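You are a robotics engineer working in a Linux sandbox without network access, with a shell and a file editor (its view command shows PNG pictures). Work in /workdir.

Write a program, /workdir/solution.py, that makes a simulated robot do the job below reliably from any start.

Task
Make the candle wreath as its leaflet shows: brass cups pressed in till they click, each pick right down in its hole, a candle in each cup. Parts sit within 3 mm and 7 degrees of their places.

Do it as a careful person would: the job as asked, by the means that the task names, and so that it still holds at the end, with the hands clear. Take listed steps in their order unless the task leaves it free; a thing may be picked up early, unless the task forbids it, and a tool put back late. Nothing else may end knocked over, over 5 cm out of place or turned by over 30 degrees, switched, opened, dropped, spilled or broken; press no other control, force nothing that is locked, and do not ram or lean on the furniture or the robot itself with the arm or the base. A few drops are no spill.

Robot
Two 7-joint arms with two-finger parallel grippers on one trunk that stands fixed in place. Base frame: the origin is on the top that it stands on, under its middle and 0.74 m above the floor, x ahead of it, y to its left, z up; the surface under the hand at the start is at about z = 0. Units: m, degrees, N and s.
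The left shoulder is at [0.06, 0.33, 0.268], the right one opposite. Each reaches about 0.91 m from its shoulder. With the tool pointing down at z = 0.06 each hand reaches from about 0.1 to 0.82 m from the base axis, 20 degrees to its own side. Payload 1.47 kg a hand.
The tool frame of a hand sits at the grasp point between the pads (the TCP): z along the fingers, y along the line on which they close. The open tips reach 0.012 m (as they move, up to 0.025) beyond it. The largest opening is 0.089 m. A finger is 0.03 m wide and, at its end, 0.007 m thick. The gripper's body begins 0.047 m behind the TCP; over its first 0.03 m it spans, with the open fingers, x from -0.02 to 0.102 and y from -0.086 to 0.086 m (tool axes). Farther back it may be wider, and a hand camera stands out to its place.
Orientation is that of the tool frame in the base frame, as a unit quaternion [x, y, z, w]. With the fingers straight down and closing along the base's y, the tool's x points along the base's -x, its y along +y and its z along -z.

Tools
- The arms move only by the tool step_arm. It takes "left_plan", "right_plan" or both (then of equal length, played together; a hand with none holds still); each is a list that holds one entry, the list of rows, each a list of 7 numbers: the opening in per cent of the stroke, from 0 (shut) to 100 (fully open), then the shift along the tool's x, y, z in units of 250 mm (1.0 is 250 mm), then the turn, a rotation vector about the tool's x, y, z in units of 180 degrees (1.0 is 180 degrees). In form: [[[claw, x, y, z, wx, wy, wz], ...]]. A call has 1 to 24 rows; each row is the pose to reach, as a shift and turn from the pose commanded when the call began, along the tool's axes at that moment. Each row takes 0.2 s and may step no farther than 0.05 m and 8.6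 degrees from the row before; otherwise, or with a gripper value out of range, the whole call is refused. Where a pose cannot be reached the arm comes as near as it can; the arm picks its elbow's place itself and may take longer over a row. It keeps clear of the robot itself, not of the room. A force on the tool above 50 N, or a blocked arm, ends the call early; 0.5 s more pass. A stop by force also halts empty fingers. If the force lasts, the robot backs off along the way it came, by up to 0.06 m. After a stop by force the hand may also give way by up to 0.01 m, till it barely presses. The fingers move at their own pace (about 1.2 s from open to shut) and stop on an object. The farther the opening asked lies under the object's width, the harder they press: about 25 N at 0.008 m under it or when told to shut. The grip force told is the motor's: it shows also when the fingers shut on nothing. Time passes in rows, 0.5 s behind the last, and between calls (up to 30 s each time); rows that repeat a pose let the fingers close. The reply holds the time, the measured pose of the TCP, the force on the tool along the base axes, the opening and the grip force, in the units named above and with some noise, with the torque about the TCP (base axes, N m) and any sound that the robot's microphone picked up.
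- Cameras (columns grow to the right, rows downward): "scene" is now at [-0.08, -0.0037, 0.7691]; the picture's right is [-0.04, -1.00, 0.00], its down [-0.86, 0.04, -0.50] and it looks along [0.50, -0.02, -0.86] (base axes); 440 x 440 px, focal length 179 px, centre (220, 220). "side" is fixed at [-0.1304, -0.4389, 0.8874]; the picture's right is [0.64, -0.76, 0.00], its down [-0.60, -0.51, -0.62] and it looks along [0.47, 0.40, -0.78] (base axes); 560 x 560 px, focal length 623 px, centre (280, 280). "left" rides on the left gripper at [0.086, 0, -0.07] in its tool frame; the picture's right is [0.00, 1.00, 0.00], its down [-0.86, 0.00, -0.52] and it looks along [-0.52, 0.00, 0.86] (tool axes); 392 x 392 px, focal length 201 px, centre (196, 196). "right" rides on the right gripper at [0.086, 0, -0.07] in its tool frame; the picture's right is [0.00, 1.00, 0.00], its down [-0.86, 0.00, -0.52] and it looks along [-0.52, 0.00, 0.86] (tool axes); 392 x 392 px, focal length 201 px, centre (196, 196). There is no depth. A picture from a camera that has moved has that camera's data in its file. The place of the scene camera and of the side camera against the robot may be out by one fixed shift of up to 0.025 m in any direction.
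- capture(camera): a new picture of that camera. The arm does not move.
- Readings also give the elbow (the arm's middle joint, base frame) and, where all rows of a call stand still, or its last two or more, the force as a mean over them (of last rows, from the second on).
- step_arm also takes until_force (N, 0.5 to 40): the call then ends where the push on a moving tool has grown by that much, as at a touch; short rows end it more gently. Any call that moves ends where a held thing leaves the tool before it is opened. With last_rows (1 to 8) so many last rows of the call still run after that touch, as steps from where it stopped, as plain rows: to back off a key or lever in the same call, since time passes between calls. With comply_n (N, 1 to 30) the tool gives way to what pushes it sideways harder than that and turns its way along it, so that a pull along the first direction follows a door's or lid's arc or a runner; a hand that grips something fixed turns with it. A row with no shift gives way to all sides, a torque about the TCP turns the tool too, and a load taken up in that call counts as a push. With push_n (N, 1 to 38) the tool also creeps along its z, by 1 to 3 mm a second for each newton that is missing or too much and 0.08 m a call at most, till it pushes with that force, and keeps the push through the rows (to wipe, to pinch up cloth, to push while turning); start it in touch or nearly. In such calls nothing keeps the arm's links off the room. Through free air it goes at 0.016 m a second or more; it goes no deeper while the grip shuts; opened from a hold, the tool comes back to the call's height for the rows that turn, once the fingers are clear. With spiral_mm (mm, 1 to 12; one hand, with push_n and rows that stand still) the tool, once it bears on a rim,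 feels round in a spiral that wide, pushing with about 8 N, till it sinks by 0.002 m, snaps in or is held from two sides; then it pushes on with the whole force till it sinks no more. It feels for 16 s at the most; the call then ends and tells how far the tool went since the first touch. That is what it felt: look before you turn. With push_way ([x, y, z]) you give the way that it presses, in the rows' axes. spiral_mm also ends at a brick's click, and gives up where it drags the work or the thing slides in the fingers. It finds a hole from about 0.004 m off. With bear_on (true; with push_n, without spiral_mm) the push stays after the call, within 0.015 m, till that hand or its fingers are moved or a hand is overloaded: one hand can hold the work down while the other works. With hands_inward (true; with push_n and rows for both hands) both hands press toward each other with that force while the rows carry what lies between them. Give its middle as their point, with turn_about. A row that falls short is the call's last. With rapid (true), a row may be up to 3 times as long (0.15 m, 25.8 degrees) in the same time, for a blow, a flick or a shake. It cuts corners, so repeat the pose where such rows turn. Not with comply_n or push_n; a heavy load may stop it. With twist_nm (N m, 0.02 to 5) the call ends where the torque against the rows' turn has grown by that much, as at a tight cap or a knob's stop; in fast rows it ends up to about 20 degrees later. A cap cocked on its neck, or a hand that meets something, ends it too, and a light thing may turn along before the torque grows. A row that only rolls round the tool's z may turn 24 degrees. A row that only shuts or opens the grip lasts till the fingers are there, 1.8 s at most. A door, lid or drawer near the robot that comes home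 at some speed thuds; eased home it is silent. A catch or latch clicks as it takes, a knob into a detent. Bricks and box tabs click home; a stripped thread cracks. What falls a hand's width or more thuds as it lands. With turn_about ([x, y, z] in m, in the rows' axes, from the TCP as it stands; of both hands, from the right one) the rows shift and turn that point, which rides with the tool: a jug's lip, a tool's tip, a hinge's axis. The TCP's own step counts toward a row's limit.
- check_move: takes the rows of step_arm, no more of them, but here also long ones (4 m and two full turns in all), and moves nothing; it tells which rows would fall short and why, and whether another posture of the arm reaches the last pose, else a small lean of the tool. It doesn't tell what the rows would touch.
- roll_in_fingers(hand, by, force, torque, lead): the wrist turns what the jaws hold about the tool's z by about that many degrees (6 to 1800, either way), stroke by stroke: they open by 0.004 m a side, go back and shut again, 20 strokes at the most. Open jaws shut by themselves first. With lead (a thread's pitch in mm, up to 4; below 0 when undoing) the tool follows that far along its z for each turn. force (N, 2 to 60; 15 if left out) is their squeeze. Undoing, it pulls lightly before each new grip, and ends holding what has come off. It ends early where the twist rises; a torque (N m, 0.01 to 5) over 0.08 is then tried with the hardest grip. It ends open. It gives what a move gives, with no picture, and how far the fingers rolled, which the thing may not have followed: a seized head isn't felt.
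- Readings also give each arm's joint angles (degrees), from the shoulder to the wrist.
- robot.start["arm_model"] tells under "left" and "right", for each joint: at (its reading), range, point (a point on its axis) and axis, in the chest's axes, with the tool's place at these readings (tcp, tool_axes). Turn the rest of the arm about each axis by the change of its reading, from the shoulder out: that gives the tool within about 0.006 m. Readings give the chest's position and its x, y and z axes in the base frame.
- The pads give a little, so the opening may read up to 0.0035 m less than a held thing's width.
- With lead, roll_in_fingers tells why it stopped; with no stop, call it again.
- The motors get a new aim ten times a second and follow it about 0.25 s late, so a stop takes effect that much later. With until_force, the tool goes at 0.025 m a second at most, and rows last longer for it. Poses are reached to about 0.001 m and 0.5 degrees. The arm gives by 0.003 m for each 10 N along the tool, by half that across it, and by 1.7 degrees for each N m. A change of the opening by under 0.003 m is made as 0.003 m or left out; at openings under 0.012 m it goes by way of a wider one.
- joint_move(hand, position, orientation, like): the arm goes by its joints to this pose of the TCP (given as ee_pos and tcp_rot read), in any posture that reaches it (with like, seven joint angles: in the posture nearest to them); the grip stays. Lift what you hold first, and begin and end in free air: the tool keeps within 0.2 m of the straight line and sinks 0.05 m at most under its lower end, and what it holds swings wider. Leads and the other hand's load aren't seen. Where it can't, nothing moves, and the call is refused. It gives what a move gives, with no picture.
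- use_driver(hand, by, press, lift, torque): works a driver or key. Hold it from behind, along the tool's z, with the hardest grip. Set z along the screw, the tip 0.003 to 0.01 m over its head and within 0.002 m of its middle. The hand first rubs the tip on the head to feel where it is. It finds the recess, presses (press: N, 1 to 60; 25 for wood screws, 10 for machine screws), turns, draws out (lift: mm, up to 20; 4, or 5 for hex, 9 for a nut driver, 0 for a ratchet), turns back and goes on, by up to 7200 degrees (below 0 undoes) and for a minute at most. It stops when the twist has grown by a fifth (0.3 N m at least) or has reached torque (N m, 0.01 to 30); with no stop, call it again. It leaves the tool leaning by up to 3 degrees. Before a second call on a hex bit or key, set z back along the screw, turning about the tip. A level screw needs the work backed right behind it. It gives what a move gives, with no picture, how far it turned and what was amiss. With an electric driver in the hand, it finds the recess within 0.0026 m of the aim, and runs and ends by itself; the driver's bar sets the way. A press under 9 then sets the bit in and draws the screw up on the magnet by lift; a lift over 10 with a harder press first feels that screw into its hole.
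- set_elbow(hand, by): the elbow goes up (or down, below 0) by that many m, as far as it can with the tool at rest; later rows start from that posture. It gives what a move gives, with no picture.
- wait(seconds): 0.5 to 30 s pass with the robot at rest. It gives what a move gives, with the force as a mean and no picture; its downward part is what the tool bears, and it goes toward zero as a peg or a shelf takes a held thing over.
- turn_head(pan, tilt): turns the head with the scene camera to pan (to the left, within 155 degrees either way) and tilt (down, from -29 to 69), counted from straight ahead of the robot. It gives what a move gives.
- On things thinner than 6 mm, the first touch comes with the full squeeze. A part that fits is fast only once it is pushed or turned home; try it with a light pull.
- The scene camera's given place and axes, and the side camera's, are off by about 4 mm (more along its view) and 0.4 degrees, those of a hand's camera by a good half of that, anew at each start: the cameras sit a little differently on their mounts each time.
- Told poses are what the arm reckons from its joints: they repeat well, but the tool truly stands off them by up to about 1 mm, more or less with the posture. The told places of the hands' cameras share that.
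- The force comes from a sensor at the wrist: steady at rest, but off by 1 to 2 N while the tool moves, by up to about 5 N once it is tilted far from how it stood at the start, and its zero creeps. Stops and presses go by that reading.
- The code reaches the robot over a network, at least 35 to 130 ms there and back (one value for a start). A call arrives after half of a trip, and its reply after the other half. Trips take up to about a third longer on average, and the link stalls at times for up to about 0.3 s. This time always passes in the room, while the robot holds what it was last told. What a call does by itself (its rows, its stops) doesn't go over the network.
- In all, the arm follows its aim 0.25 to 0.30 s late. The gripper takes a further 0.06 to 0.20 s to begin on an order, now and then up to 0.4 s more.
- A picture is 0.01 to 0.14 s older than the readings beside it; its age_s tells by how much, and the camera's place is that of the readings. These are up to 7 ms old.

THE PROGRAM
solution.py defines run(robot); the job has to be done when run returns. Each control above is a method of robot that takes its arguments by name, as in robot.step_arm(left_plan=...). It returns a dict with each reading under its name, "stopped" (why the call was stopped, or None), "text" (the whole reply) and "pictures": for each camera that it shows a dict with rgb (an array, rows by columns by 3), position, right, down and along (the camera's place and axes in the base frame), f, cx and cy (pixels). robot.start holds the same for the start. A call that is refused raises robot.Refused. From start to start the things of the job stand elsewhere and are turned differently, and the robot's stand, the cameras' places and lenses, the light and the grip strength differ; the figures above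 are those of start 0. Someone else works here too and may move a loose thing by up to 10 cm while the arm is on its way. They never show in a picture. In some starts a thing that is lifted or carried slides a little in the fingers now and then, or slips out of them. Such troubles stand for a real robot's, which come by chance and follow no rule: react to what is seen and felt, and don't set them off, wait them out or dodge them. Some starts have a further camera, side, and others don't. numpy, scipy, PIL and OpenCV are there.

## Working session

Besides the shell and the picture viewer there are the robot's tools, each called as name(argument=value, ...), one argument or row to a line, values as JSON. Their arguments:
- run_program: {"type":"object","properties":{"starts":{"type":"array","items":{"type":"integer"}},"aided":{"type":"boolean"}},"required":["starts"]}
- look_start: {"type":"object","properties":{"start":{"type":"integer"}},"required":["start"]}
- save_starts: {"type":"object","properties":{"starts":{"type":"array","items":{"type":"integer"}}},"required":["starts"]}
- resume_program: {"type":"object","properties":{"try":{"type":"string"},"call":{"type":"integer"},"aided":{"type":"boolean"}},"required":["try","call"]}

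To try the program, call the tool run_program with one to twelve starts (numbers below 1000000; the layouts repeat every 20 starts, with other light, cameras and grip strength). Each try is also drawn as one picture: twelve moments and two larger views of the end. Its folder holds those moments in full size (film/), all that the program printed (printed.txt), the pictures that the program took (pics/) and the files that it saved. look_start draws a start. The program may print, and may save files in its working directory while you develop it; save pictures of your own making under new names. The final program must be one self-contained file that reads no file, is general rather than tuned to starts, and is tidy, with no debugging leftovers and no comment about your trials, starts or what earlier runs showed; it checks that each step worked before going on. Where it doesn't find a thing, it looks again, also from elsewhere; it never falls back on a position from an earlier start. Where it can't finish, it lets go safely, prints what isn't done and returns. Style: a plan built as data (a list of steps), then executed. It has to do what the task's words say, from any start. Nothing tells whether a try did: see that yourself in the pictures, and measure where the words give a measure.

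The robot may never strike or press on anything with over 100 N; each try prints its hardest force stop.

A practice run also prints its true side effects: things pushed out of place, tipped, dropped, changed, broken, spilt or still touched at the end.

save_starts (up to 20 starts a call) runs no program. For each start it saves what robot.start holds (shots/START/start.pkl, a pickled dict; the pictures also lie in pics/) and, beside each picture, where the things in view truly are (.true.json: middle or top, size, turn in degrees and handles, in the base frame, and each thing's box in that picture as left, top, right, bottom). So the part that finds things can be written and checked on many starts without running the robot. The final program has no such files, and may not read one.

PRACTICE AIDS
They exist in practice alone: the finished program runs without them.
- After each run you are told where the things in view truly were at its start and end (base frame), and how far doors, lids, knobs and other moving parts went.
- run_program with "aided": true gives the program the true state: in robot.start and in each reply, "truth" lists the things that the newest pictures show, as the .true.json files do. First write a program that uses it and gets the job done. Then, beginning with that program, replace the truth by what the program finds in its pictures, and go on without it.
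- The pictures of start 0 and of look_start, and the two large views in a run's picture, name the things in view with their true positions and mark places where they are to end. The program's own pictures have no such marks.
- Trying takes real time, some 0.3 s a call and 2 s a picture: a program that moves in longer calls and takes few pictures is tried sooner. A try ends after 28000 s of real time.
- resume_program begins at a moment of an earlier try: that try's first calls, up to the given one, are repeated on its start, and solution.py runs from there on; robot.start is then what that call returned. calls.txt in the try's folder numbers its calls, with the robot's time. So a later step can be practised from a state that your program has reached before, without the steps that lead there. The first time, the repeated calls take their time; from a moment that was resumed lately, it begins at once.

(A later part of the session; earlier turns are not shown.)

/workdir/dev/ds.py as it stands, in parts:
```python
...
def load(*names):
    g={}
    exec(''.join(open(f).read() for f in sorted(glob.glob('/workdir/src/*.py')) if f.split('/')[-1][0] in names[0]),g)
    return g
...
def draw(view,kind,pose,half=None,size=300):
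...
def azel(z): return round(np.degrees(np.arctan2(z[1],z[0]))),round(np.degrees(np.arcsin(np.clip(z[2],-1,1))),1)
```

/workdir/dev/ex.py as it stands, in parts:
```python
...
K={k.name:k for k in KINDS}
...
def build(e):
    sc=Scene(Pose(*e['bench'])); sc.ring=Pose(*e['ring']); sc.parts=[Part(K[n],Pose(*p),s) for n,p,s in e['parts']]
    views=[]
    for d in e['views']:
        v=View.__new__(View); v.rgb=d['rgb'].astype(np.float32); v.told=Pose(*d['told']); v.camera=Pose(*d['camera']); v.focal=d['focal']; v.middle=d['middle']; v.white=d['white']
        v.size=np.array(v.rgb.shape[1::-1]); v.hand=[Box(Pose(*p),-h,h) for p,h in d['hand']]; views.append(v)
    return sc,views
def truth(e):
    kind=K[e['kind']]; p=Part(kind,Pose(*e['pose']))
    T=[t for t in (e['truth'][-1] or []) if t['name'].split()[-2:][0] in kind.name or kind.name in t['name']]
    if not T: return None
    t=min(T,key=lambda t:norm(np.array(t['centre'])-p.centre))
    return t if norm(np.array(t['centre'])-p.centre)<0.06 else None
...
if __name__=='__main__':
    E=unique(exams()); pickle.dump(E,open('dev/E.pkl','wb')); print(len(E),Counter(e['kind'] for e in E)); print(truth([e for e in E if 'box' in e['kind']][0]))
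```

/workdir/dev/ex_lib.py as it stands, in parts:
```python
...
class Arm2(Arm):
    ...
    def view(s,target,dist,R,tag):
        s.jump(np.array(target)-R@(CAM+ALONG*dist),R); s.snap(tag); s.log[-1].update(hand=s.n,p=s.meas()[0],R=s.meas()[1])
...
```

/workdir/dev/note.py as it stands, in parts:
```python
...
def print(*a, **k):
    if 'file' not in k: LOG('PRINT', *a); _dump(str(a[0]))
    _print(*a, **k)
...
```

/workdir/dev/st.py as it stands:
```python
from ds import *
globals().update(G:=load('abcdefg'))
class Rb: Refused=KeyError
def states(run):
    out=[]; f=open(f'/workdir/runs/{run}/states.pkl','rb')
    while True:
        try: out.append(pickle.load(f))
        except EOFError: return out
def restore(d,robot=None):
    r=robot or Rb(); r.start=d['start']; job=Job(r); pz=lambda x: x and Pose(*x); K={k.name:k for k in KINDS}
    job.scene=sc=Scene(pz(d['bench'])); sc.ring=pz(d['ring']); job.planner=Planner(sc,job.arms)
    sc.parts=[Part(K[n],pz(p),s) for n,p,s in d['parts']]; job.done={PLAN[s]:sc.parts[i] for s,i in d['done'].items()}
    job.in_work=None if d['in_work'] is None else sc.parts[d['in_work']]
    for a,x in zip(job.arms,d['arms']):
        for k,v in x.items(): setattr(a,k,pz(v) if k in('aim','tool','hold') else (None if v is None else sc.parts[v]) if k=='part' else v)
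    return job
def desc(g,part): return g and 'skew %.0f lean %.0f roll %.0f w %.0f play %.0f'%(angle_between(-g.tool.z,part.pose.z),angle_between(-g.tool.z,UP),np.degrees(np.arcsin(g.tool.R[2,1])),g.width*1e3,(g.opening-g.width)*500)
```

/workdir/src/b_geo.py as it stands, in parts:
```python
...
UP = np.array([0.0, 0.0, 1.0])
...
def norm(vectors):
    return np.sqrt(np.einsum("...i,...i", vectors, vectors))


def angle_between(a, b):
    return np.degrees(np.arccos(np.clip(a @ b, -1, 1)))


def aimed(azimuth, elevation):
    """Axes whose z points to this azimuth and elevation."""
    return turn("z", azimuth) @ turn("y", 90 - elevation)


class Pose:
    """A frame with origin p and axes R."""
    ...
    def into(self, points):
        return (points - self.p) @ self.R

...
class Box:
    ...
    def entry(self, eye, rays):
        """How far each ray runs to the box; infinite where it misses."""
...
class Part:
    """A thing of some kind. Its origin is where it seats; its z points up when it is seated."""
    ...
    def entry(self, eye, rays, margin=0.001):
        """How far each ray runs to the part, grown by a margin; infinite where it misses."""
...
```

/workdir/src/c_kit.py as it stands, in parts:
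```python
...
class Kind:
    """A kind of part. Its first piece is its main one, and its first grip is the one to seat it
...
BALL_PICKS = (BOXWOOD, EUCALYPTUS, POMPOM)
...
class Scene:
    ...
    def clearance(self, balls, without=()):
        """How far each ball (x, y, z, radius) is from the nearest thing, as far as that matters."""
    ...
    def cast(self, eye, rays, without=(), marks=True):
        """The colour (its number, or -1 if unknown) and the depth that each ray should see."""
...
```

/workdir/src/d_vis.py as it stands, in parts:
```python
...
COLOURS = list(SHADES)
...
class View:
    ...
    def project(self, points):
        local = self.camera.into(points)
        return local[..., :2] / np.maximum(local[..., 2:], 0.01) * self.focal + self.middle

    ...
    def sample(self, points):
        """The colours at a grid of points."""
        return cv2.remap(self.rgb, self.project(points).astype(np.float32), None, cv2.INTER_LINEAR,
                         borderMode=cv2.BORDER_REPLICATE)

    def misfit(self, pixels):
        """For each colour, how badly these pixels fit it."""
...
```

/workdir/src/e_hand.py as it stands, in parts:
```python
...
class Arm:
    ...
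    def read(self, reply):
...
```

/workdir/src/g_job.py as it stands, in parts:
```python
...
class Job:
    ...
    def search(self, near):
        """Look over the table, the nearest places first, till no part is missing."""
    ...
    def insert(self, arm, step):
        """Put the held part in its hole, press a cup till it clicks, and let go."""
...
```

```bash
cd /workdir; cat > dev/t26.py <<'EOF'
from ex import *
E=pickle.load(open('dev/E.pkl','rb'))
N=800; WAYS=[aimed(137.508*i,np.degrees(np.arcsin(1-2*i/N))) for i in np.arange(N)+0.5]; axes=np.array([R[:,2] for R in WAYS])
def tensor(view,G0=0.03):
    im=np.log(view.rgb+15); gx,gy=cv2.Sobel(im,-1,1,0)/8,cv2.Sobel(im,-1,0,1)/8
    a,b,c=(gx*gx).sum(2),(gx*gy).sum(2),(gy*gy).sum(2)
    return np.dstack([a-c,2*b])/(a+c+G0**2)[...,None]
def cues(view,kind,centre,sc):
    eye=view.camera.p; T=tensor(view)
    hs=np.array([-0.013,-0.0105,-0.008,-0.0055,-0.003,0.001,0.003,0.005,0.007,0.009])-0.031; rs=np.array([0.0035]*5+[0.008]*5)
    side=np.cross(axes,centre-eye); side/=norm(side)[:,None]+1e-9
    P=centre+axes[:,None,None]*hs[None,None,:,None]+side[:,None,None]*rs[None,None,:,None]*np.array([1,0,-1])[None,:,None,None]
    uv=view.project(P); t=view.project(P+axes[:,None,None]*0.001)-uv; L=norm(t); t/=L[...,None]+1e-9
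    L/=view.focal/norm(centre-eye)*0.001
    s=cv2.remap(T,uv.reshape(len(axes),-1,2).astype(np.float32),None,cv2.INTER_LINEAR).reshape(*uv.shape)
    agree=-(s[...,0]*(t[...,0]**2-t[...,1]**2)+s[...,1]*2*t[...,0]*t[...,1])
    ray=P-eye; d=norm(ray); ray/=d[...,None]
    ball=Part(Kind('b',kind.pieces[:1]),Pose(centre-UP*0.031)); sc.parts.append(ball)
    col,depth=sc.cast(eye,ray); sc.parts.pop()
    vis=depth>d-0.003
    for b in view.hand: vis&=~np.isfinite(b.entry(eye,ray))
    px=np.clip(np.round(uv[:,1]).astype(int),0,view.size-1); mis=view.misfit(px); w=COLOURS.index('wood')
    exp=np.take_along_axis(mis,np.maximum(col[:,1],0)[None],0)[0]
    odds=np.clip((exp-mis[w])/2.5,-1,1)*(col[:,1]>=0)
    notwood=np.clip((mis.min(0)-mis[w])/2.5,-1,0)
    return agree*vis*L,odds*vis[:,1],notwood*vis[:,1],col
D=[]
for i,e in enumerate(E):
    kind=K[e['kind']]
    if kind not in BALL_PICKS: continue
    t=truth(e); p=Part(kind,Pose(*e['pose'])); sc,views=build(e)
    if not t or t['tilt']<5: continue
    z=p.centre-t['centre']; z[2]=0; z=z/norm(z)*np.sin(np.radians(t['tilt']))+UP*np.cos(np.radians(t['tilt']))
    tips=np.array([[(*(p.centre-a*h),r) for h,r in((0.046,0.002),(0.027,0.007))] for a in axes]); cl=sc.clearance(tips).min(1)
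    D.append((i,t['tilt'],z,cl,[cues(v,kind,p.centre,sc) for v in views]))
pickle.dump((axes,D),open('dev/D.pkl','wb'))
EOF
time python dev/t26.py; cat > dev/t27.py <<'EOF'
from ex import *
axes,D=pickle.load(open('dev/D.pkl','rb'))
def score(c,mode,wo,wn):
    a,odds,nw,col=c; l,r=a[:,0],a[:,2]
    if mode=='sum': e=(l+r).mean(1)/2
    elif mode=='min': e=np.minimum(l,r).mean(1)
    elif mode=='segmin': e=np.minimum(l.reshape(-1,2,5).mean(2),r.reshape(-1,2,5).mean(2)).mean(1)
    elif mode=='mix': e=(np.minimum(l,r).mean(1)+(l+r).mean(1)/2)/2
    return e+wo*odds.mean(1)+wn*nw.mean(1)
for mode in('sum','min','segmin','mix'):
  for wo,wn in((0,0),(0.5,0),(1,0),(0,0.5),(0.5,0.5),(1,1)):
    errs=[]
    for i,tilt,z,cl,C in D:
        S=np.where(cl>-0.004,sum(score(c,mode,wo,wn) for c in C),-1); n=S.argmax(); far=axes@axes[n]<0.8
        errs.append((i,tilt,round(angle_between(axes[n],z)),S[n],S[far].max()))
    print(mode,wo,wn,sum(x[2]<25 for x in errs),len(errs),'margin q10 %.2f'%np.quantile([x[3]-x[4] for x in errs if x[2]<25],0.1),' '.join('[%d t%d e%d %.2f/%.2f]'%x for x in errs if x[2]>=25)[:200])
EOF
python dev/t27.py
```

```text
sum 0 0 37 44 margin q10 0.44 [50 t58 e108 1.05/0.90] [69 t36 e103 0.74/0.49] [85 t134 e98 1.00/0.71] [87 t43 e75 1.21/0.74] [104 t65 e125 1.14/0.87] [130 t180 e83 0.71/0.67] [145 t70 e156 1.26/1.15]
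sum 0.5 0 41 44 margin q10 0.47 [69 t36 e64 0.45/0.40] [87 t43 e75 1.25/0.70] [104 t65 e125 1.14/0.83]
sum 1 0 41 44 margin q10 0.57 [69 t36 e64 0.45/0.40] [87 t43 e75 1.30/0.75] [104 t65 e125 1.14/0.83]
sum 0 0.5 40 44 margin q10 0.34 [50 t58 e101 1.01/0.75] [85 t134 e98 1.00/0.71] [87 t43 e75 1.19/0.70] [104 t65 e125 1.14/0.83]
sum 0.5 0.5 42 44 margin q10 0.47 [87 t43 e75 1.23/0.70] [104 t65 e125 1.14/0.83]
sum 1 1 42 44 margin q10 0.54 [87 t43 e75 1.26/0.75] [104 t65 e125 1.14/0.83]
min 0 0 38 44 margin q10 0.34 [31 t134 e54 0.09/0.01] [85 t134 e111 0.39/0.19] [87 t43 e75 0.61/0.23] [104 t65 e123 0.68/0.46] [130 t180 e91 0.15/0.10] [145 t70 e164 0.78/0.57]
min 0.5 0 42 44 margin q10 0.41 [87 t43 e75 0.65/0.23] [104 t65 e123 0.68/0.46]
min 1 0 42 44 margin q10 0.43 [87 t43 e75 0.70/0.36] [104 t65 e123 0.68/0.46]
min 0 0.5 40 44 margin q10 0.20 [31 t134 e54 0.05/0.01] [85 t134 e111 0.39/0.19] [87 t43 e75 0.59/0.23] [104 t65 e123 0.60/0.46]
min 0.5 0.5 42 44 margin q10 0.42 [87 t43 e75 0.63/0.23] [104 t65 e123 0.60/0.46]
min 1 1 42 44 margin q10 0.44 [87 t43 e75 0.66/0.36] [104 t65 e125 0.52/0.46]
segmin 0 0 39 44 margin q10 0.28 [31 t134 e72 0.28/0.25] [69 t36 e103 0.26/0.24] [87 t43 e75 0.85/0.45] [104 t65 e123 0.76/0.51] [145 t70 e164 0.87/0.73]
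segmin 0.5 0 42 44 margin q10 0.51 [87 t43 e75 0.89/0.30] [104 t65 e123 0.76/0.51]
segmin 1 0 41 44 margin q10 0.60 [87 t43 e75 0.94/0.36] [104 t65 e123 0.76/0.51] [145 t70 e74 0.68/0.64]
segmin 0 0.5 41 44 margin q10 0.18 [50 t58 e101 0.67/0.56] [87 t43 e75 0.83/0.30] [104 t65 e123 0.68/0.51]
segmin 0.5 0.5 42 44 margin q10 0.55 [87 t43 e75 0.87/0.30] [104 t65 e123 0.68/0.51]
segmin 1 1 41 44 margin q10 0.55 [87 t43 e75 0.90/0.36] [104 t65 e123 0.61/0.51] [145 t70 e74 0.65/0.64]
mix 0 0 38 44 margin q10 0.35 [50 t58 e108 0.78/0.78] [69 t36 e103 0.41/0.29] [85 t134 e98 0.68/0.45] [87 t43 e75 0.91/0.46] [104 t65 e133 0.86/0.64] [145 t70 e164 1.01/0.86]
mix 0.5 0 41 44 margin q10 0.47 [69 t36 e64 0.29/0.28] [87 t43 e75 0.95/0.45] [104 t65 e133 0.86/0.64]
mix 1 0 41 44 margin q10 0.59 [69 t36 e64 0.29/0.28] [87 t43 e75 1.00/0.55] [104 t65 e133 0.86/0.64]
mix 0 0.5 40 44 margin q10 0.29 [50 t58 e101 0.76/0.63] [85 t134 e98 0.68/0.45] [87 t43 e75 0.89/0.45] [104 t65 e125 0.83/0.64]
mix 0.5 0.5 42 44 margin q10 0.46 [87 t43 e75 0.93/0.45] [104 t65 e125 0.83/0.64]
mix 1 1 42 44 margin q10 0.57 [87 t43 e75 0.96/0.55] [104 t65 e125 0.83/0.64]
real	0m21.695s
user	0m19.912s
sys	0m1.799s
```

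```bash
cd /workdir; cat > dev/t28.py <<'EOF'
from ex import *
E=pickle.load(open('dev/E.pkl','rb')); rows=[]
for i in (87,104,69,145):
    e=E[i]; kind=K[e['kind']]; t=truth(e); p=Part(kind,Pose(*e['pose'])); sc,views=build(e)
    z=p.centre-t['centre']; print(i,z*1e3,t,sc.bench.into(p.centre)); z/=norm(z); row=[]
    for v in views:
        m=np.round(v.project(p.centre)); half=int(0.055*v.focal/norm(p.centre-v.camera.p))
        im=cv2.resize(cv2.getRectSubPix(v.rgb,(2*half+1,)*2,tuple(map(float,m))),(300,300),interpolation=cv2.INTER_CUBIC).clip(0,255).astype(np.uint8)
        tip=(v.project(p.centre-0.056*z)-m+half)*300/(2*half+1); cv2.circle(im,tuple(map(int,tip)),2,(255,0,255),-1); row.append(im)
    rows.append(np.hstack(row))
cv2.imwrite('v/a.png',np.vstack([np.hstack(rows[:2]),np.hstack(rows[2:])])[...,::-1])
EOF
python dev/t28.py
```

```text
87 [ -3.34 -11.01  10.79] {'name': 'boxwood pick', 'centre': [0.273, -0.182, 0.035], 'size': [0.037, 0.037, 0.067], 'yaw': -100.0, 'tilt': 43, 'foot_top_z': [-0.002, 0.073]} [-0.06 -0.18  0.05]
104 [-9.98 -9.53  4.94] {'name': 'boxwood pick', 'centre': [0.456, -0.379, 0.042], 'size': [0.037, 0.037, 0.067], 'yaw': -53.0, 'tilt': 65, 'foot_top_z': [0.006, 0.079]} [ 0.12 -0.37  0.05]
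69 [ -3.14 -10.93  10.62] {'name': 'check pompom pick', 'centre': [0.396, 0.188, 0.037], 'size': [0.037, 0.037, 0.067], 'yaw': -74.0, 'tilt': 36, 'foot_top_z': [-0.004, 0.079]} [0.01 0.14 0.05]
145 [  3.18 -15.83   4.38] {'name': 'boxwood pick', 'centre': [0.25, 0.143, 0.024], 'size': [0.037, 0.037, 0.067], 'yaw': -42.0, 'tilt': 70, 'foot_top_z': [-0.009, 0.056]} [-0.13  0.09  0.03]
```

View /workdir/v/a.png

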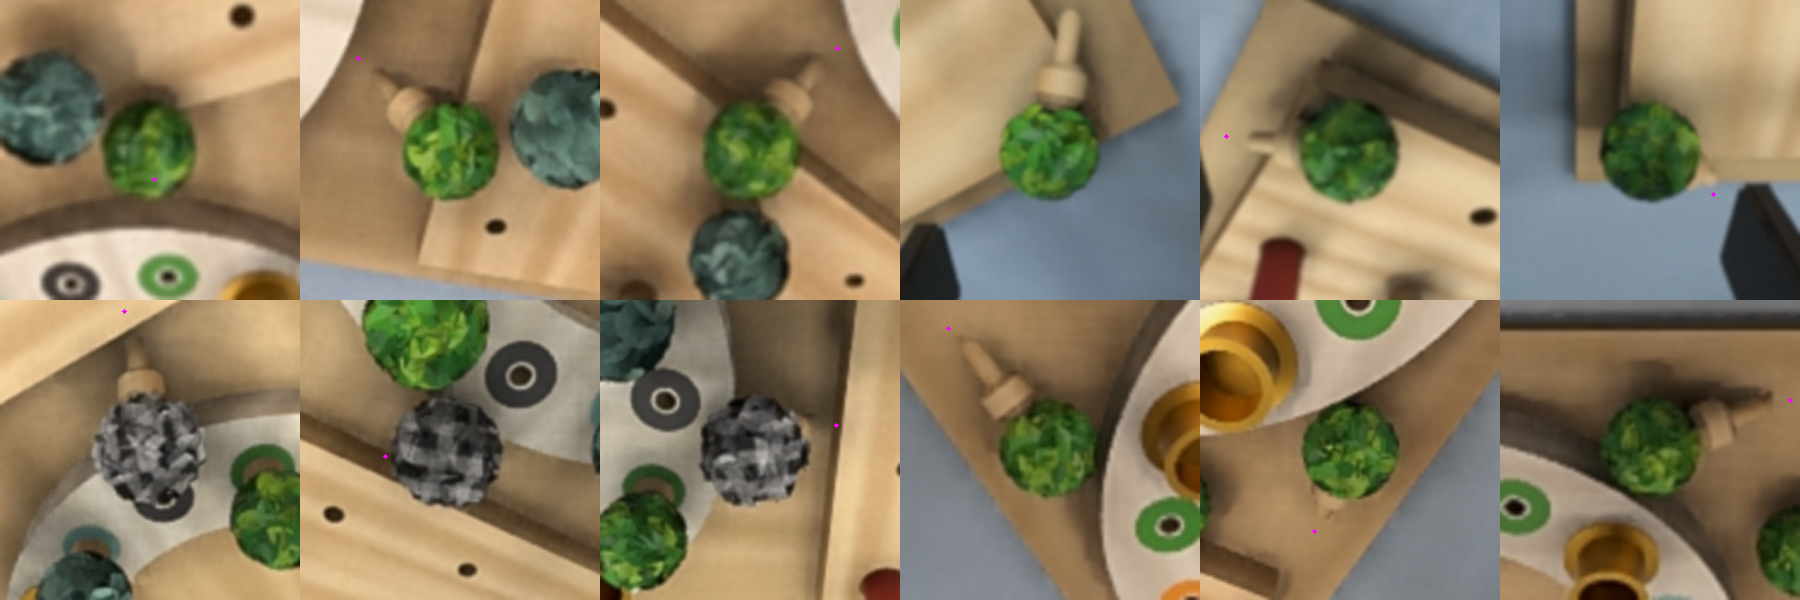

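```bash
cd /workdir; cat >> dev/t27.py <<'EOF'
for i,tilt,z,cl,C in D:
    if i in (87,104,69,145):
        S=sum(score(c,'min',0.5,0.5) for c in C); near=axes@z>0.95; n=np.argmax(np.where(near,S,-9)); m=S.argmax(); print(i,azel(z),'best near',azel(axes[n]),S[n],cl[n],'best',azel(axes[m]),S[m],cl[m])
EOF
python dev/t27.py | tail -4; python - <<'EOF'
import sys; sys.path.insert(0,'dev')
from ex import *
E=pickle.load(open('dev/E.pkl','rb'))
for i in (87,104):
    e=E[i]; sc,v=build(e); p=Part(K[e['kind']],Pose(*e['pose'])); print(p.centre,truth(e)['centre'],[ (q.kind.name,sc.bench.into(q.centre)) for q in sc.parts if norm(q.centre-p.centre)<0.08])
EOF
```

```text
69 (-106, np.float64(54.0)) best near (-108, np.float64(42.9)) 0.09787594824817902 0.004693652521536392 best (-108, np.float64(42.9)) 0.09787594824817902 0.004693652521536392
87 (-107, np.float64(47.0)) best near (-108, np.float64(42.9)) 0.23469232008595933 0.004449597118937611 best (-170, np.float64(-3.7)) 0.63069121606325 0.013146519950626028
104 (-136, np.float64(25.0)) best near (-130, np.float64(28.6)) 0.4590033583103508 -0.000988784918592468 best (16, np.float64(25.1)) 0.6017946855314641 0.0006007248332821902
145 (-79, np.float64(20.0)) best near (-79, np.float64(14.4)) 0.5740137646447689 0.006667860490308735 best (-79, np.float64(14.4)) 0.5740137646447689 0.006667860490308735
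[ 0.27 -0.19  0.05] [0.273, -0.182, 0.035] [('eucalyptus pick', array([-0.04, -0.21,  0.06]))]
[ 0.45 -0.39  0.05] [0.456, -0.379, 0.042] []
```

```bash
cd /workdir; cat > dev/t29.py <<'EOF'
from ex import *
E=pickle.load(open('dev/E.pkl','rb'))
N=800; WAYS=[aimed(137.508*i,np.degrees(np.arcsin(1-2*i/N))) for i in np.arange(N)+0.5]; axes=np.array([R[:,2] for R in WAYS])
def cues(view,kind,centre,sc):
    eye=view.camera.p
    hs=np.array([-0.013,-0.0105,-0.008,-0.0055,-0.003,0.001,0.003,0.005,0.007,0.009])-0.031; rs=np.array([0.0035]*5+[0.008]*5)
    side=np.cross(axes,centre-eye); side/=norm(side)[:,None]+1e-9
    offs=np.array([-rs-0.002,-rs+0.0018,0*rs,rs-0.0018,rs+0.002])
    P=centre+axes[:,None,None]*hs[None,None,:,None]+side[:,None,None]*offs[None,:,:,None]
    level=np.log(view.sample(P.reshape(N,-1,3))+15).reshape(N,5,10,3)
    ray=P-eye; d=norm(ray); ray/=d[...,None]
    ball=Part(Kind('b',kind.pieces[:1]),Pose(centre-UP*0.031)); sc.parts.append(ball)
    col,depth=sc.cast(eye,ray); sc.parts.pop()
    vis=depth>d-0.003
    for b in view.hand: vis&=~np.isfinite(b.entry(eye,ray))
    px=np.clip(np.round(view.project(P)).astype(int),0,view.size-1); mis=view.misfit(px); w=COLOURS.index('wood')
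    exp=np.take_along_axis(mis,np.maximum(col,0)[None],0)[0]
    odds=np.clip((exp-mis[w])/2.5,-1,1)*(col>=0)
    notwood=np.clip((mis.min(0)-mis[w])/2.5,-1,0)
    return level,vis,odds,notwood,norm(np.cross(axes,(centre-eye)/norm(centre-eye)))
D=[]
for i,e in enumerate(E):
    kind=K[e['kind']]
    if kind not in BALL_PICKS: continue
    t=truth(e); p=Part(kind,Pose(*e['pose'])); sc,views=build(e)
    if not t or t['tilt']<5: continue
    z=p.centre-t['centre']; z[2]=0; z=z/norm(z)*np.sin(np.radians(t['tilt']))+UP*np.cos(np.radians(t['tilt']))
    tips=np.array([[(*(p.centre-a*h),r) for h,r in((0.046,0.002),(0.027,0.007))] for a in axes]); cl=sc.clearance(tips).min(1)
    D.append((i,t['tilt'],z,cl,[cues(v,kind,p.centre,sc) for v in views]))
pickle.dump((axes,D),open('dev/D2.pkl','wb'))
EOF
python dev/t29.py; cat > dev/t30.py <<'EOF'
from ex import *
axes,D=pickle.load(open('dev/D2.pkl','rb'))
def score(c,mode,g,wo,wn,ch):
    level,vis,odds,nw,L=c; lv=level@np.array(ch)
    l,r=[np.tanh((lv[:,i]-lv[:,o])/g) for i,o in((1,0),(3,4))]
    if mode=='sum': e=(l+r)/2
    elif mode=='min': e=np.minimum(l,r)
    elif mode=='abs': e=(np.minimum(abs(l),abs(r))+(l+r)/2)/2
    elif mode=='mix': e=(np.minimum(l,r)+(l+r)/2)/2
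    return ((e*L[:,None]+wo*odds[:,1:4].mean(1)+wn*nw[:,1:4].mean(1))*vis[:,2]).mean(1)
for ch in((1,0,0),(1.5,0,-0.5)):
 for mode in('sum','min','abs'):
  for g in(0.05,0.15):
   for wo,wn in((0.5,0),(1,0),(0.5,0.5)):
    errs=[]
    for i,tilt,z,cl,C in D:
        S=np.where(cl>-0.004,sum(score(c,mode,g,wo,wn,ch) for c in C),-9); n=S.argmax(); far=axes@axes[n]<0.8
        errs.append((i,tilt,round(angle_between(axes[n],z)),S[n],S[far].max()))
    print(ch,mode,g,wo,wn,sum(x[2]<25 for x in errs),'margin q10 %.2f'%np.quantile([x[3]-x[4] for x in errs if x[2]<25],0.1),'med err',np.median([x[2] for x in errs]),' '.join('[%d t%d e%d %.2f/%.2f]'%x for x in errs if x[2]>=25)[:130])
EOF
python dev/t30.py
```

```text
(1, 0, 0) sum 0.05 0.5 0 41 margin q10 0.37 med err 6.0 [66 t70 e123 1.08/1.05] [69 t36 e93 1.09/1.06] [149 t134 e25 1.02/0.95]
(1, 0, 0) sum 0.05 1 0 43 margin q10 0.53 med err 6.0 [66 t70 e123 1.07/1.04]
(1, 0, 0) sum 0.05 0.5 0.5 42 margin q10 0.36 med err 5.5 [66 t70 e123 1.07/0.80] [149 t134 e25 1.02/0.84]
(1, 0, 0) sum 0.15 0.5 0 44 margin q10 0.39 med err 6.0 
(1, 0, 0) sum 0.15 1 0 44 margin q10 0.57 med err 6.0 
(1, 0, 0) sum 0.15 0.5 0.5 44 margin q10 0.39 med err 5.5 
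(1, 0, 0) min 0.05 0.5 0 44 margin q10 0.30 med err 6.0 
(1, 0, 0) min 0.05 1 0 44 margin q10 0.58 med err 6.0 
(1, 0, 0) min 0.05 0.5 0.5 43 margin q10 0.20 med err 5.5 [66 t70 e123 0.43/0.37]
(1, 0, 0) min 0.15 0.5 0 44 margin q10 0.38 med err 6.0 
(1, 0, 0) min 0.15 1 0 44 margin q10 0.58 med err 5.5 
(1, 0, 0) min 0.15 0.5 0.5 44 margin q10 0.27 med err 5.5 
(1, 0, 0) abs 0.05 0.5 0 42 margin q10 0.43 med err 6.0 [36 t72 e28 2.16/0.72] [87 t43 e98 1.57/1.44]
(1, 0, 0) abs 0.05 1 0 43 margin q10 0.60 med err 6.0 [87 t43 e105 1.56/1.44]
(1, 0, 0) abs 0.05 0.5 0.5 43 margin q10 0.32 med err 5.5 [87 t43 e98 1.46/1.44]
(1, 0, 0) abs 0.15 0.5 0 42 margin q10 0.41 med err 6.0 [36 t72 e28 1.77/0.39] [87 t43 e89 1.07/1.05]
(1, 0, 0) abs 0.15 1 0 43 margin q10 0.67 med err 6.0 [87 t43 e89 1.11/1.05]
(1, 0, 0) abs 0.15 0.5 0.5 44 margin q10 0.32 med err 5.5 
(1.5, 0, -0.5) sum 0.05 0.5 0 43 margin q10 0.40 med err 6.0 [149 t134 e25 0.93/0.81]
(1.5, 0, -0.5) sum 0.05 1 0 44 margin q10 0.85 med err 6.0 
(1.5, 0, -0.5) sum 0.05 0.5 0.5 43 margin q10 0.36 med err 6.0 [149 t134 e25 0.93/0.69]
(1.5, 0, -0.5) sum 0.15 0.5 0 44 margin q10 0.49 med err 6.0 
(1.5, 0, -0.5) sum 0.15 1 0 44 margin q10 0.63 med err 6.0 
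(1.5, 0, -0.5) sum 0.15 0.5 0.5 44 margin q10 0.47 med err 6.0 
(1.5, 0, -0.5) min 0.05 0.5 0 44 margin q10 0.45 med err 5.5 
(1.5, 0, -0.5) min 0.05 1 0 44 margin q10 0.63 med err 6.0 
(1.5, 0, -0.5) min 0.05 0.5 0.5 44 margin q10 0.34 med err 5.0 
(1.5, 0, -0.5) min 0.15 0.5 0 44 margin q10 0.47 med err 6.0 
(1.5, 0, -0.5) min 0.15 1 0 44 margin q10 0.61 med err 6.0 
(1.5, 0, -0.5) min 0.15 0.5 0.5 44 margin q10 0.41 med err 5.5 
(1.5, 0, -0.5) abs 0.05 0.5 0 41 margin q10 0.55 med err 6.0 [36 t72 e28 2.15/0.69] [69 t36 e64 1.13/1.11] [87 t43 e85 1.62/1.44]
(1.5, 0, -0.5) abs 0.05 1 0 42 margin q10 0.72 med err 6.0 [69 t36 e64 1.13/1.11] [87 t43 e98 1.59/1.44]
(1.5, 0, -0.5) abs 0.05 0.5 0.5 43 margin q10 0.44 med err 6.0 [87 t43 e85 1.54/1.44]
(1.5, 0, -0.5) abs 0.15 0.5 0 43 margin q10 0.48 med err 6.0 [87 t43 e98 1.10/1.06]
(1.5, 0, -0.5) abs 0.15 1 0 43 margin q10 0.64 med err 6.0 [87 t43 e89 1.09/1.06]
(1.5, 0, -0.5) abs 0.15 0.5 0.5 44 margin q10 0.34 med err 5.0 
```

```bash
cd /workdir/runs; grep -B14 "sit right" 012*/log.txt | cut -c5-175; grep -B2 "where it was" 012*/log.txt | cut -c5-175; grep -h PRINT 012*/log.txt | sed 's/.*PRINT //; s/Hole [0-9]*: //' | sort | uniq -c | sort -rn
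```

```text
start23/log.txt-[1090 1878] == step 14 pompom pick 4
start23/log.txt-[1093 1884] pick loose (68.7 462.5 7.3) moved (0.0 0.7 -0.0) 0.85 1.00  TRUE-est (-0.1 -2.7 0.9) tilt 71
start23/log.txt-[1096 1890] grip left opening 0.0355 skew 18 lean 52 F [1.9, 0.0, -0.1]
start23/log.txt-[1100 1896] hand moved (1.2 0.1 3.5) tilt 0.2 0.08 0.00 op 0.0355  TRUE-est (-1.9 -0.2 1.6) tilt 1
start23/log.txt-[1100 1896] seat (-0.8 -0.5)
start23/log.txt-[1102 1900] touch at (-0.4 -0.2 19.8) F [0.4, -0.8, -0.7] True
start23/log.txt-[1103 1904] wiggle at (0.9 -1.0 19.5) F [0.4, 0.4, 5.4] False
start23/log.txt-[1104 1921] spiral_mm at (5.8 0.6 16.3) F [0.4, 3.2, 8.6] False
start23/log.txt-[1107 1924] hand moved (0.3 0.0 0.8) tilt 0.5 0.00 0.00 op 0.0355  TRUE-est (-2.7 -0.3 1.1) tilt 8
start23/log.txt-[1107 1924] seat (-0.1 -0.0)
start23/log.txt-[1109 1929] touch at (0.3 -0.3 16.9) F [0.6, -1.0, 0.0] True
start23/log.txt-[1110 1933] wiggle at (1.0 -1.1 16.6) F [0.5, -0.2, 5.3] False
start23/log.txt-[1111 1950] spiral_mm at (1.8 -7.1 5.8) F [3.4, 0.5, 4.8] False
start23/log.txt-[1114 1954] check loose (-2.0 110.2 24.6) moved (0.1 -0.4 -7.4) 0.88 0.73  TRUE-est (-8.2 -6.7 5.6) tilt 72
start23/log.txt:[1114 1954] PRINT Hole 4: the pompom pick doesn't sit right.

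start23/log.txt-[1816 3138] DROP candle f 0.02 (105.3 -203.4 148.0)
start23/log.txt-[1818 3140] PRINT Hole 6: dropped on purpose.
start23/log.txt-[1818 3140] == step 17 candle 6
start23/log.txt-[1829 3155] examine sunflower pick (-16.4 -182.8 14.7) az66 el-21.9 0.19 0.83  TRUE-est (5.2 12.9 26.4) tilt 180
start23/log.txt-[1835 3166] examine candle (106.0 -201.2 25.7) az-87 el36.1 0.95 0.83  TRUE-est (-1.0 0.8 1.2) tilt 54
start23/log.txt-[1866 3219] examine sunflower pick (-6.3 -160.4 45.1) az-148 el-89.7 0.60 0.95  TRUE-est (-0.8 -0.1 2.9) tilt 180
start23/log.txt-[1880 3247] examine sunflower pick (-78.8 -167.6 -14.9) az-82 el4.8 0.00 0.00  TRUE-est (70.3 18.0 50.9) tilt 180
start23/log.txt-[1895 3269] examine sunflower pick (17.6 167.0 -19.2) az11 el-4.4 0.00 0.00  TRUE-est (81.5 -168.7 63.0) tilt 0
start23/log.txt-[1917 3306] pick loose (105.7 -201.1 25.7) moved (-0.3 0.1 0.0) 0.96 0.75  TRUE-est (-0.6 0.7 1.2) tilt 54
start23/log.txt-[1920 3312] grip right opening 0.0215 skew 42 lean 15 F [0.0, -1.5, 0.0]
start23/log.txt-[1924 3318] hand moved (0.5 0.0 0.6) tilt 0.4 0.95 0.39 op 0.0215  TRUE-est (-0.8 0.9 1.3) tilt 1
start23/log.txt-[1924 3318] seat (2.0 -2.5)
start23/log.txt-[1926 3326] touch at (-0.4 0.6 -1.2) F [-0.8, 0.0, 0.7] True
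start23/log.txt-[1929 3330] check loose (-77.6 77.3 47.6) moved (-0.2 -0.1 8.6) 0.89 0.84  TRUE-est (-1.6 0.2 -8.6) tilt 0
start23/log.txt:[1929 3330] PRINT Hole 6: the candle doesn't sit right.

start28/log.txt-[539 1050] examine sunflower pick (26.0 -474.1 7.5) az-151 el20.5 0.84 0.91  TRUE-est (2.9 0.3 0.6) tilt 71
start28/log.txt-[539 1050] == step 13 sunflower pick 8
start28/log.txt-[542 1058] pick loose (25.7 -474.0 7.4) moved (-0.3 0.0 -0.1) 0.92 0.93  TRUE-est (3.2 0.2 0.8) tilt 71
start28/log.txt-[545 1065] grip right opening 0.0376 skew 42 lean 28 F [-0.6, 0.9, -0.1]
start28/log.txt-[550 1073] hand moved (0.2 -0.0 -1.7) tilt 0.2 0.96 0.88 op 0.0376  TRUE-est (2.0 -0.0 -4.3) tilt 2
start28/log.txt-[550 1073] seat None
start28/log.txt-[552 1078] touch at (0.6 0.7 21.5) F [-0.9, 0.8, 0.5] True
start28/log.txt-[553 1082] wiggle at (1.4 1.3 21.7) F [-1.9, 0.3, 7.2] False
start28/log.txt-[554 1099] spiral_mm at (6.1 -1.4 13.7) F [0.8, 3.4, 6.8] False
start28/log.txt-[557 1102] hand moved (-2.3 0.0 0.6) tilt 1.7 0.86 0.85 op 0.0373  TRUE-est (5.2 -8.1 4.0) tilt 30
start28/log.txt-[557 1102] seat None
start28/log.txt-[559 1109] touch at (0.6 0.5 12.0) F [-0.8, 0.8, 0.0] True
start28/log.txt-[560 1113] wiggle at (1.1 1.8 9.5) F [-2.6, 2.2, 6.4] False
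start28/log.txt-[563 1117] check loose (-108.6 -0.9 18.0) moved (-0.3 -0.1 -14.0) 0.08 0.71  TRUE-est (9.8 -18.6 15.0) tilt 72
start28/log.txt:[563 1117] PRINT Hole 8: the sunflower pick doesn't sit right.

start30/log.txt-[624 1174] == step 18 candle 10
start30/log.txt-[629 1185] pick loose (105.8 444.1 9.9) moved (-0.1 0.6 -0.1) 0.95 0.99  TRUE-est (0.1 -0.1 1.0) tilt 90
start30/log.txt-[632 1191] grip left opening 0.0216 skew 36 lean 54 F [-0.4, 0.8, 0.6]
start30/log.txt-[635 1196] DROP candle f 0.23 (120.7 357.0 210.6)
start30/log.txt-[636 1197]    ! step_arm None heard thud stopped None
start30/log.txt-[637 1198] PRINT Hole 10: dropped on purpose.
start30/log.txt-[637 1198] == step 18 candle 10
start30/log.txt-[647 1211] examine candle (107.1 345.4 38.3) az153 el0.2 0.95 0.99  TRUE-est (0.6 0.8 1.6) tilt 90
start30/log.txt-[651 1219] pick loose (107.2 346.1 38.2) moved (0.1 0.7 -0.1) 0.95 0.99  TRUE-est (0.3 -0.1 1.6) tilt 90
start30/log.txt-[654 1225] grip left opening 0.0216 skew 36 lean 57 F [-0.3, 0.7, 0.8]
start30/log.txt-[659 1233] hand moved (1.8 0.2 2.5) tilt 0.8 0.95 0.30 op 0.0216  TRUE-est (1.5 0.0 2.0) tilt 1
start30/log.txt-[659 1233] seat (1.1 -1.2)
start30/log.txt-[661 1241] touch at (-0.7 0.1 -2.3) F [-1.3, 0.6, 1.2] True
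start30/log.txt-[664 1245] check loose (-78.0 -78.7 46.9) moved (-0.0 0.1 7.9) 0.92 0.77  TRUE-est (0.3 1.1 -7.9) tilt 0
start30/log.txt:[664 1245] PRINT Hole 10: the candle doesn't sit right.
start21/log.txt-[98 175] examine sunflower pick (84.9 -323.6 36.8) az-121 el18.6 0.86 0.95  TRUE-est (1.8 0.7 0.7) tilt 71
start21/log.txt-[101 184] pick loose (85.2 -322.9 36.5) moved (0.3 0.7 -0.3) 0.59 0.84  TRUE-est (1.4 0.0 0.9) tilt 71
start21/log.txt:[101 184] PRINT Hole 2: the sunflower pick isn't where it was.

start21/log.txt-[647 1187] examine sunflower pick (129.1 129.8 14.9) az10 el24.3 0.87 0.94  TRUE-est (-2.8 -0.2 1.6) tilt 71
start21/log.txt-[650 1194] pick loose (129.1 129.5 14.8) moved (0.0 -0.2 -0.1) 0.54 0.36  TRUE-est (-2.8 0.0 1.6) tilt 71
start21/log.txt:[650 1194] PRINT Hole 0: the sunflower pick isn't where it was.

start21/log.txt-[661 1208] examine sunflower pick (129.1 129.6 14.4) az11 el24.9 0.85 0.94  TRUE-est (-2.7 -0.2 2.0) tilt 71
start21/log.txt-[667 1223] pick loose (129.5 129.5 14.2) moved (0.4 -0.1 -0.1) 0.54 0.35  TRUE-est (-3.1 -0.0 2.1) tilt 71
start21/log.txt:[667 1223] PRINT Hole 0: the sunflower pick isn't where it was.

start25/log.txt-[605 1163] stem 0.00 0.01
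start25/log.txt-[608 1169] pick unsure (74.9 342.6 35.8) moved (-0.2 0.3 -0.0) 0.60 0.92  TRUE-est (-13.5 -22.6 16.9) tilt 134
start25/log.txt:[608 1169] PRINT Hole 4: the pompom pick isn't where it was.

start28/log.txt-[571 1128] examine sunflower pick (-95.4 -27.7 39.3) az122 el20.8 0.66 0.64  TRUE-est (2.1 -0.5 0.8) tilt 72
start28/log.txt-[574 1138] pick loose (-95.3 -28.3 39.4) moved (0.1 -0.6 0.1) 0.13 0.25  TRUE-est (1.9 0.1 0.7) tilt 72
start28/log.txt:[574 1138] PRINT Hole 8: the sunflower pick isn't where it was.

start30/log.txt-[556 1049] == step 16 candle 2
start30/log.txt-[561 1060] pick racked (108.0 283.2 9.0) moved (3.0 3.2 0.0) 0.83 0.97  TRUE-est (-0.7 -0.4 1.0) tilt 6
start30/log.txt:[561 1060] PRINT Hole 2: the candle isn't where it was.
     71 dropped on purpose.
     54 there is no way to take the candle.
     33 there is no way to take the pompom pick.
     20 there is no way to take the boxwood pick.
     17 there is no way to take the sunflower pick.
     16 no clear way for the right arm.
     15 there is no way to take the eucalyptus pick.
      9 the fingers met something on their way to the boxwood pick.
      8 Not done: the candle at hole 14.
      7 there is no way to take the brass cup.
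      5 the fingers met something on their way to the eucalyptus pick.
      5 no sunflower pick is in sight.
      5 Not done: the candle at hole 10.
      4 the sunflower pick isn't where it was.
      4 Not done: the sunflower pick at hole 8.
      4 Not done: the pompom pick at hole 12.
      3 the fingers didn't close on the pompom pick.
      3 Not done: the pompom pick at hole 4.
      3 Not done: the eucalyptus pick at hole 13.
      3 Not done: the boxwood pick at hole 15.
      2 the candle doesn't sit right.
      1 the sunflower pick doesn't sit right.
      1 the pompom pick isn't where it was.
      1 the pompom pick doesn't sit right.
      1 the fingers met something on their way to the brass cup.
      1 the fingers didn't close on the eucalyptus pick.
      1 the fingers didn't close on the brass cup.
      1 the fingers didn't close on the boxwood pick.
      1 the candle left the fingers.
      1 the candle isn't where it was.
      1 the brass cup left the fingers.
      1 While standing clear: no clear way for the right arm.
      1 Not done: the candle at hole 6.
      1 Not done: the brass cup at hole 14.
      1 Not done: the boxwood pick at hole 11.
```

```bash
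cd /workdir/runs; python - <<'EOF'
import re,glob
for f in sorted(glob.glob('008*/log.txt')+glob.glob('012*/log.txt')):
    L=open(f).read().split('\n'); g=None; rows=[]; n=0
    for l in L:
        if '== step' in l: st=l.split('step')[1]
        if ' grip ' in l: g=float(re.search(r'opening ([\d.]+)',l)[1]); sk=re.search(r'skew (\d+)',l)[1]; first=True
        if ' hand ' in l and first:
            first=False; op=float(re.search(r'op ([\d.]+)',l)[1]); mv=re.search(r'moved \((.*?)\)',l)[1]; t=re.search(r'TRUE-est \((.*?)\) tilt (\d+)',l); n+=1
            cur=[st,sk,g,op,mv,t and t[1],t and int(t[2])]; ft=True
        if ' touch ' in l and ft:
            ft=False; z=float(re.search(r'at \((.*?)\)',l)[1].split()[2])
            if abs(cur[2]-cur[3])>0.0004 or (cur[6] or 0)>2 or z>3 or z<-5.5 or max(abs(float(x)) for x in cur[4].split()[:2])>1.5: rows.append((cur,z))
    print(f,n)
    for r in rows: print('   ',*r[0],'touch',r[1])
EOF
```

```text
008_start21/log.txt 16
008_start23/log.txt 12
008_start24/log.txt 20
     2 brass cup 10 24 0.0289 0.0289 0.8 -0.1 -2.3 None None touch 11.3
     3 brass cup 14 0 0.0283 0.0289 -0.0 -0.1 0.5 None None touch 0.7
008_start38/log.txt 20
     0 brass cup 2 0 0.0289 0.0289 -0.1 0.2 -2.1 None None touch 3.3
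     1 brass cup 6 0 0.0292 0.0292 -0.6 -0.0 -0.3 None None touch 11.6
     2 brass cup 10 0 0.0292 0.0292 -0.2 0.1 0.2 None None touch 8.4
     3 brass cup 14 0 0.0289 0.0289 -0.5 -0.0 -3.1 None None touch 4.9
012_start21/log.txt 18
     1 brass cup 6 0 0.0293 0.0293 -0.1 -0.3 2.5 None None touch 8.0
     3 brass cup 14 6 0.0288 0.0288 -0.1 0.1 -0.3 None None touch 8.4
     10 eucalyptus pick 9 0 0.036 0.036 0.3 0.5 -0.4 1.1 1.0 0.0 1 touch 16.5
     13 sunflower pick 8 30 0.0372 0.0372 0.7 -0.1 0.8 0.2 1.2 -1.0 4 touch 17.9
     14 pompom pick 4 0 0.0367 0.0367 0.2 0.1 -1.8 -1.5 0.3 -1.7 0 touch 16.7
     15 pompom pick 12 36 0.0364 0.0364 0.4 -0.1 0.6 2.7 -0.2 -0.3 1 touch 18.5
     17 candle 6 0 0.0221 0.0216 0.1 0.6 2.1 -0.3 1.2 2.2 1 touch -2.1
     18 candle 10 0 0.0221 0.0216 0.1 0.0 2.0 1.4 -0.9 2.4 1 touch -2.2
012_start23/log.txt 16
     1 brass cup 6 6 0.0289 0.0289 0.1 0.2 1.4 None None touch 7.7
     2 brass cup 10 18 0.0289 0.0289 -0.3 -0.2 0.3 None None touch 7.8
     14 pompom pick 4 18 0.0355 0.0355 1.2 0.1 3.5 -1.9 -0.2 1.6 1 touch 19.8
012_start25/log.txt 14
     5 boxwood pick 7 18 0.0359 0.0359 -1.0 0.3 1.7 0.4 1.1 1.3 2 touch 15.5
     12 sunflower pick 0 0 0.0389 0.0389 0.2 0.6 -1.6 -1.1 -1.3 -1.8 1 touch 17.2
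012_start26/log.txt 16
     12 sunflower pick 0 24 0.0374 0.0374 0.7 0.2 1.3 1.1 -1.5 1.3 6 touch 16.4
     15 pompom pick 12 36 0.0367 0.0367 0.2 0.3 0.3 0.4 0.9 -1.1 1 touch 19.0
012_start28/log.txt 18
     0 brass cup 2 12 0.0292 0.0292 -0.1 -0.4 -1.3 None None touch 10.8
     3 brass cup 14 0 0.0288 0.0288 -0.0 0.0 -1.1 None None touch 3.6
     6 boxwood pick 11 42 0.0356 0.0356 -2.7 -0.3 1.9 1.3 0.6 1.9 1 touch -1.7
     7 boxwood pick 15 42 0.0356 0.0356 0.0 0.0 0.0 0.2 -0.2 -0.6 0 touch 16.4
     9 eucalyptus pick 5 0 0.0364 0.0364 0.2 -0.5 -0.7 0.4 0.7 -0.6 0 touch 18.9
     12 sunflower pick 0 24 0.0383 0.0383 0.6 -0.5 1.0 -0.9 -2.1 0.2 7 touch 17.4
     13 sunflower pick 8 42 0.0376 0.0376 0.2 -0.0 -1.7 2.0 -0.0 -4.3 2 touch 21.5
     13 sunflower pick 8 30 0.0383 0.0383 0.2 -0.1 0.1 0.9 1.8 -0.9 3 touch 16.6
012_start30/log.txt 18
     2 brass cup 10 0 0.0291 0.0291 -0.4 0.0 0.9 None None touch 7.3
     3 brass cup 14 30 0.0291 0.0291 1.7 0.3 -3.7 None None touch 7.2
     7 boxwood pick 15 42 0.0356 0.0356 -3.3 0.5 3.3 0.9 -0.3 1.2 2 touch -0.9
     9 eucalyptus pick 5 6 0.0369 0.0369 0.2 0.1 -0.5 -0.7 -0.2 -0.5 0 touch 15.9
     11 eucalyptus pick 13 6 0.0369 0.0364 0.0 -0.3 -0.8 -0.4 -0.4 -1.4 1 touch 0.8
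     13 sunflower pick 8 18 0.0372 0.0372 1.0 -0.2 2.1 0.1 -1.6 1.0 0 touch 16.8
     16 candle 2 0 0.0221 0.0216 0.0 -0.4 1.3 1.2 -0.9 1.5 0 touch -1.4
     17 candle 6 0 0.0221 0.0216 0.1 -0.2 4.3 1.5 -0.3 2.2 0 touch -2.1
     18 candle 10 36 0.0216 0.0216 1.8 0.2 2.5 1.5 0.0 2.0 1 touch -2.3
012_start33/log.txt 17
     0 brass cup 2 0 0.0288 0.0288 -0.4 -0.1 -0.3 None None touch 9.8
     1 brass cup 6 6 0.0288 0.0283 0.0 0.2 0.8 None None touch 1.3
     7 boxwood pick 15 42 0.0356 0.0356 -2.0 0.4 0.8 0.8 -0.5 1.6 1 touch -1.4
     13 sunflower pick 8 30 0.0375 0.0372 -0.0 0.1 -0.4 0.4 2.2 -0.6 8 touch 18.5
012_start35/log.txt 14
     3 brass cup 14 0 0.0288 0.0284 0.0 0.1 -0.0 None None touch 8.1
     14 pompom pick 4 0 0.0367 0.0356 0.3 -0.2 -3.6 -1.5 0.2 -1.5 0 touch 1.8
```

```bash
cd /workdir; cat > dev/t31.py <<'EOF'
from ex import *
E=pickle.load(open('dev/E.pkl','rb')); ims=[]
name=sys.argv[1]
for i,e in enumerate(E):
    kind=K[e['kind']]
    if name not in kind.name: continue
    sc,views=build(e); p=Pose(*e['pose']); t=truth(e); c=sc.bench.into(p.p)
    if name=='sun' and abs(c[1])>0.44 and len(ims)>3: continue
    row=[draw(v,kind,p,size=200) if len(sys.argv)<3 else draw(v,kind,p,size=200) for v in views]
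    cv2.putText(row[0],'%d t%s el%d %.2f'%(i,t and t['tilt'],azel(p.z)[1],e['q'][0]),(2,14),0,0.5,(255,0,0)); ims.append(np.hstack(row))
print(len(ims)); ims+= [ims[0]*0]*(-len(ims)%3)
M=np.vstack([np.hstack(ims[i:i+3]) for i in range(0,len(ims),3)]); cv2.imwrite('v/a.png',M[:1200,:,::-1])
if len(M)>1200: cv2.imwrite('v/b.png',M[1200:2400,:,::-1])
EOF
python dev/t31.py sun
```

```text
16
```

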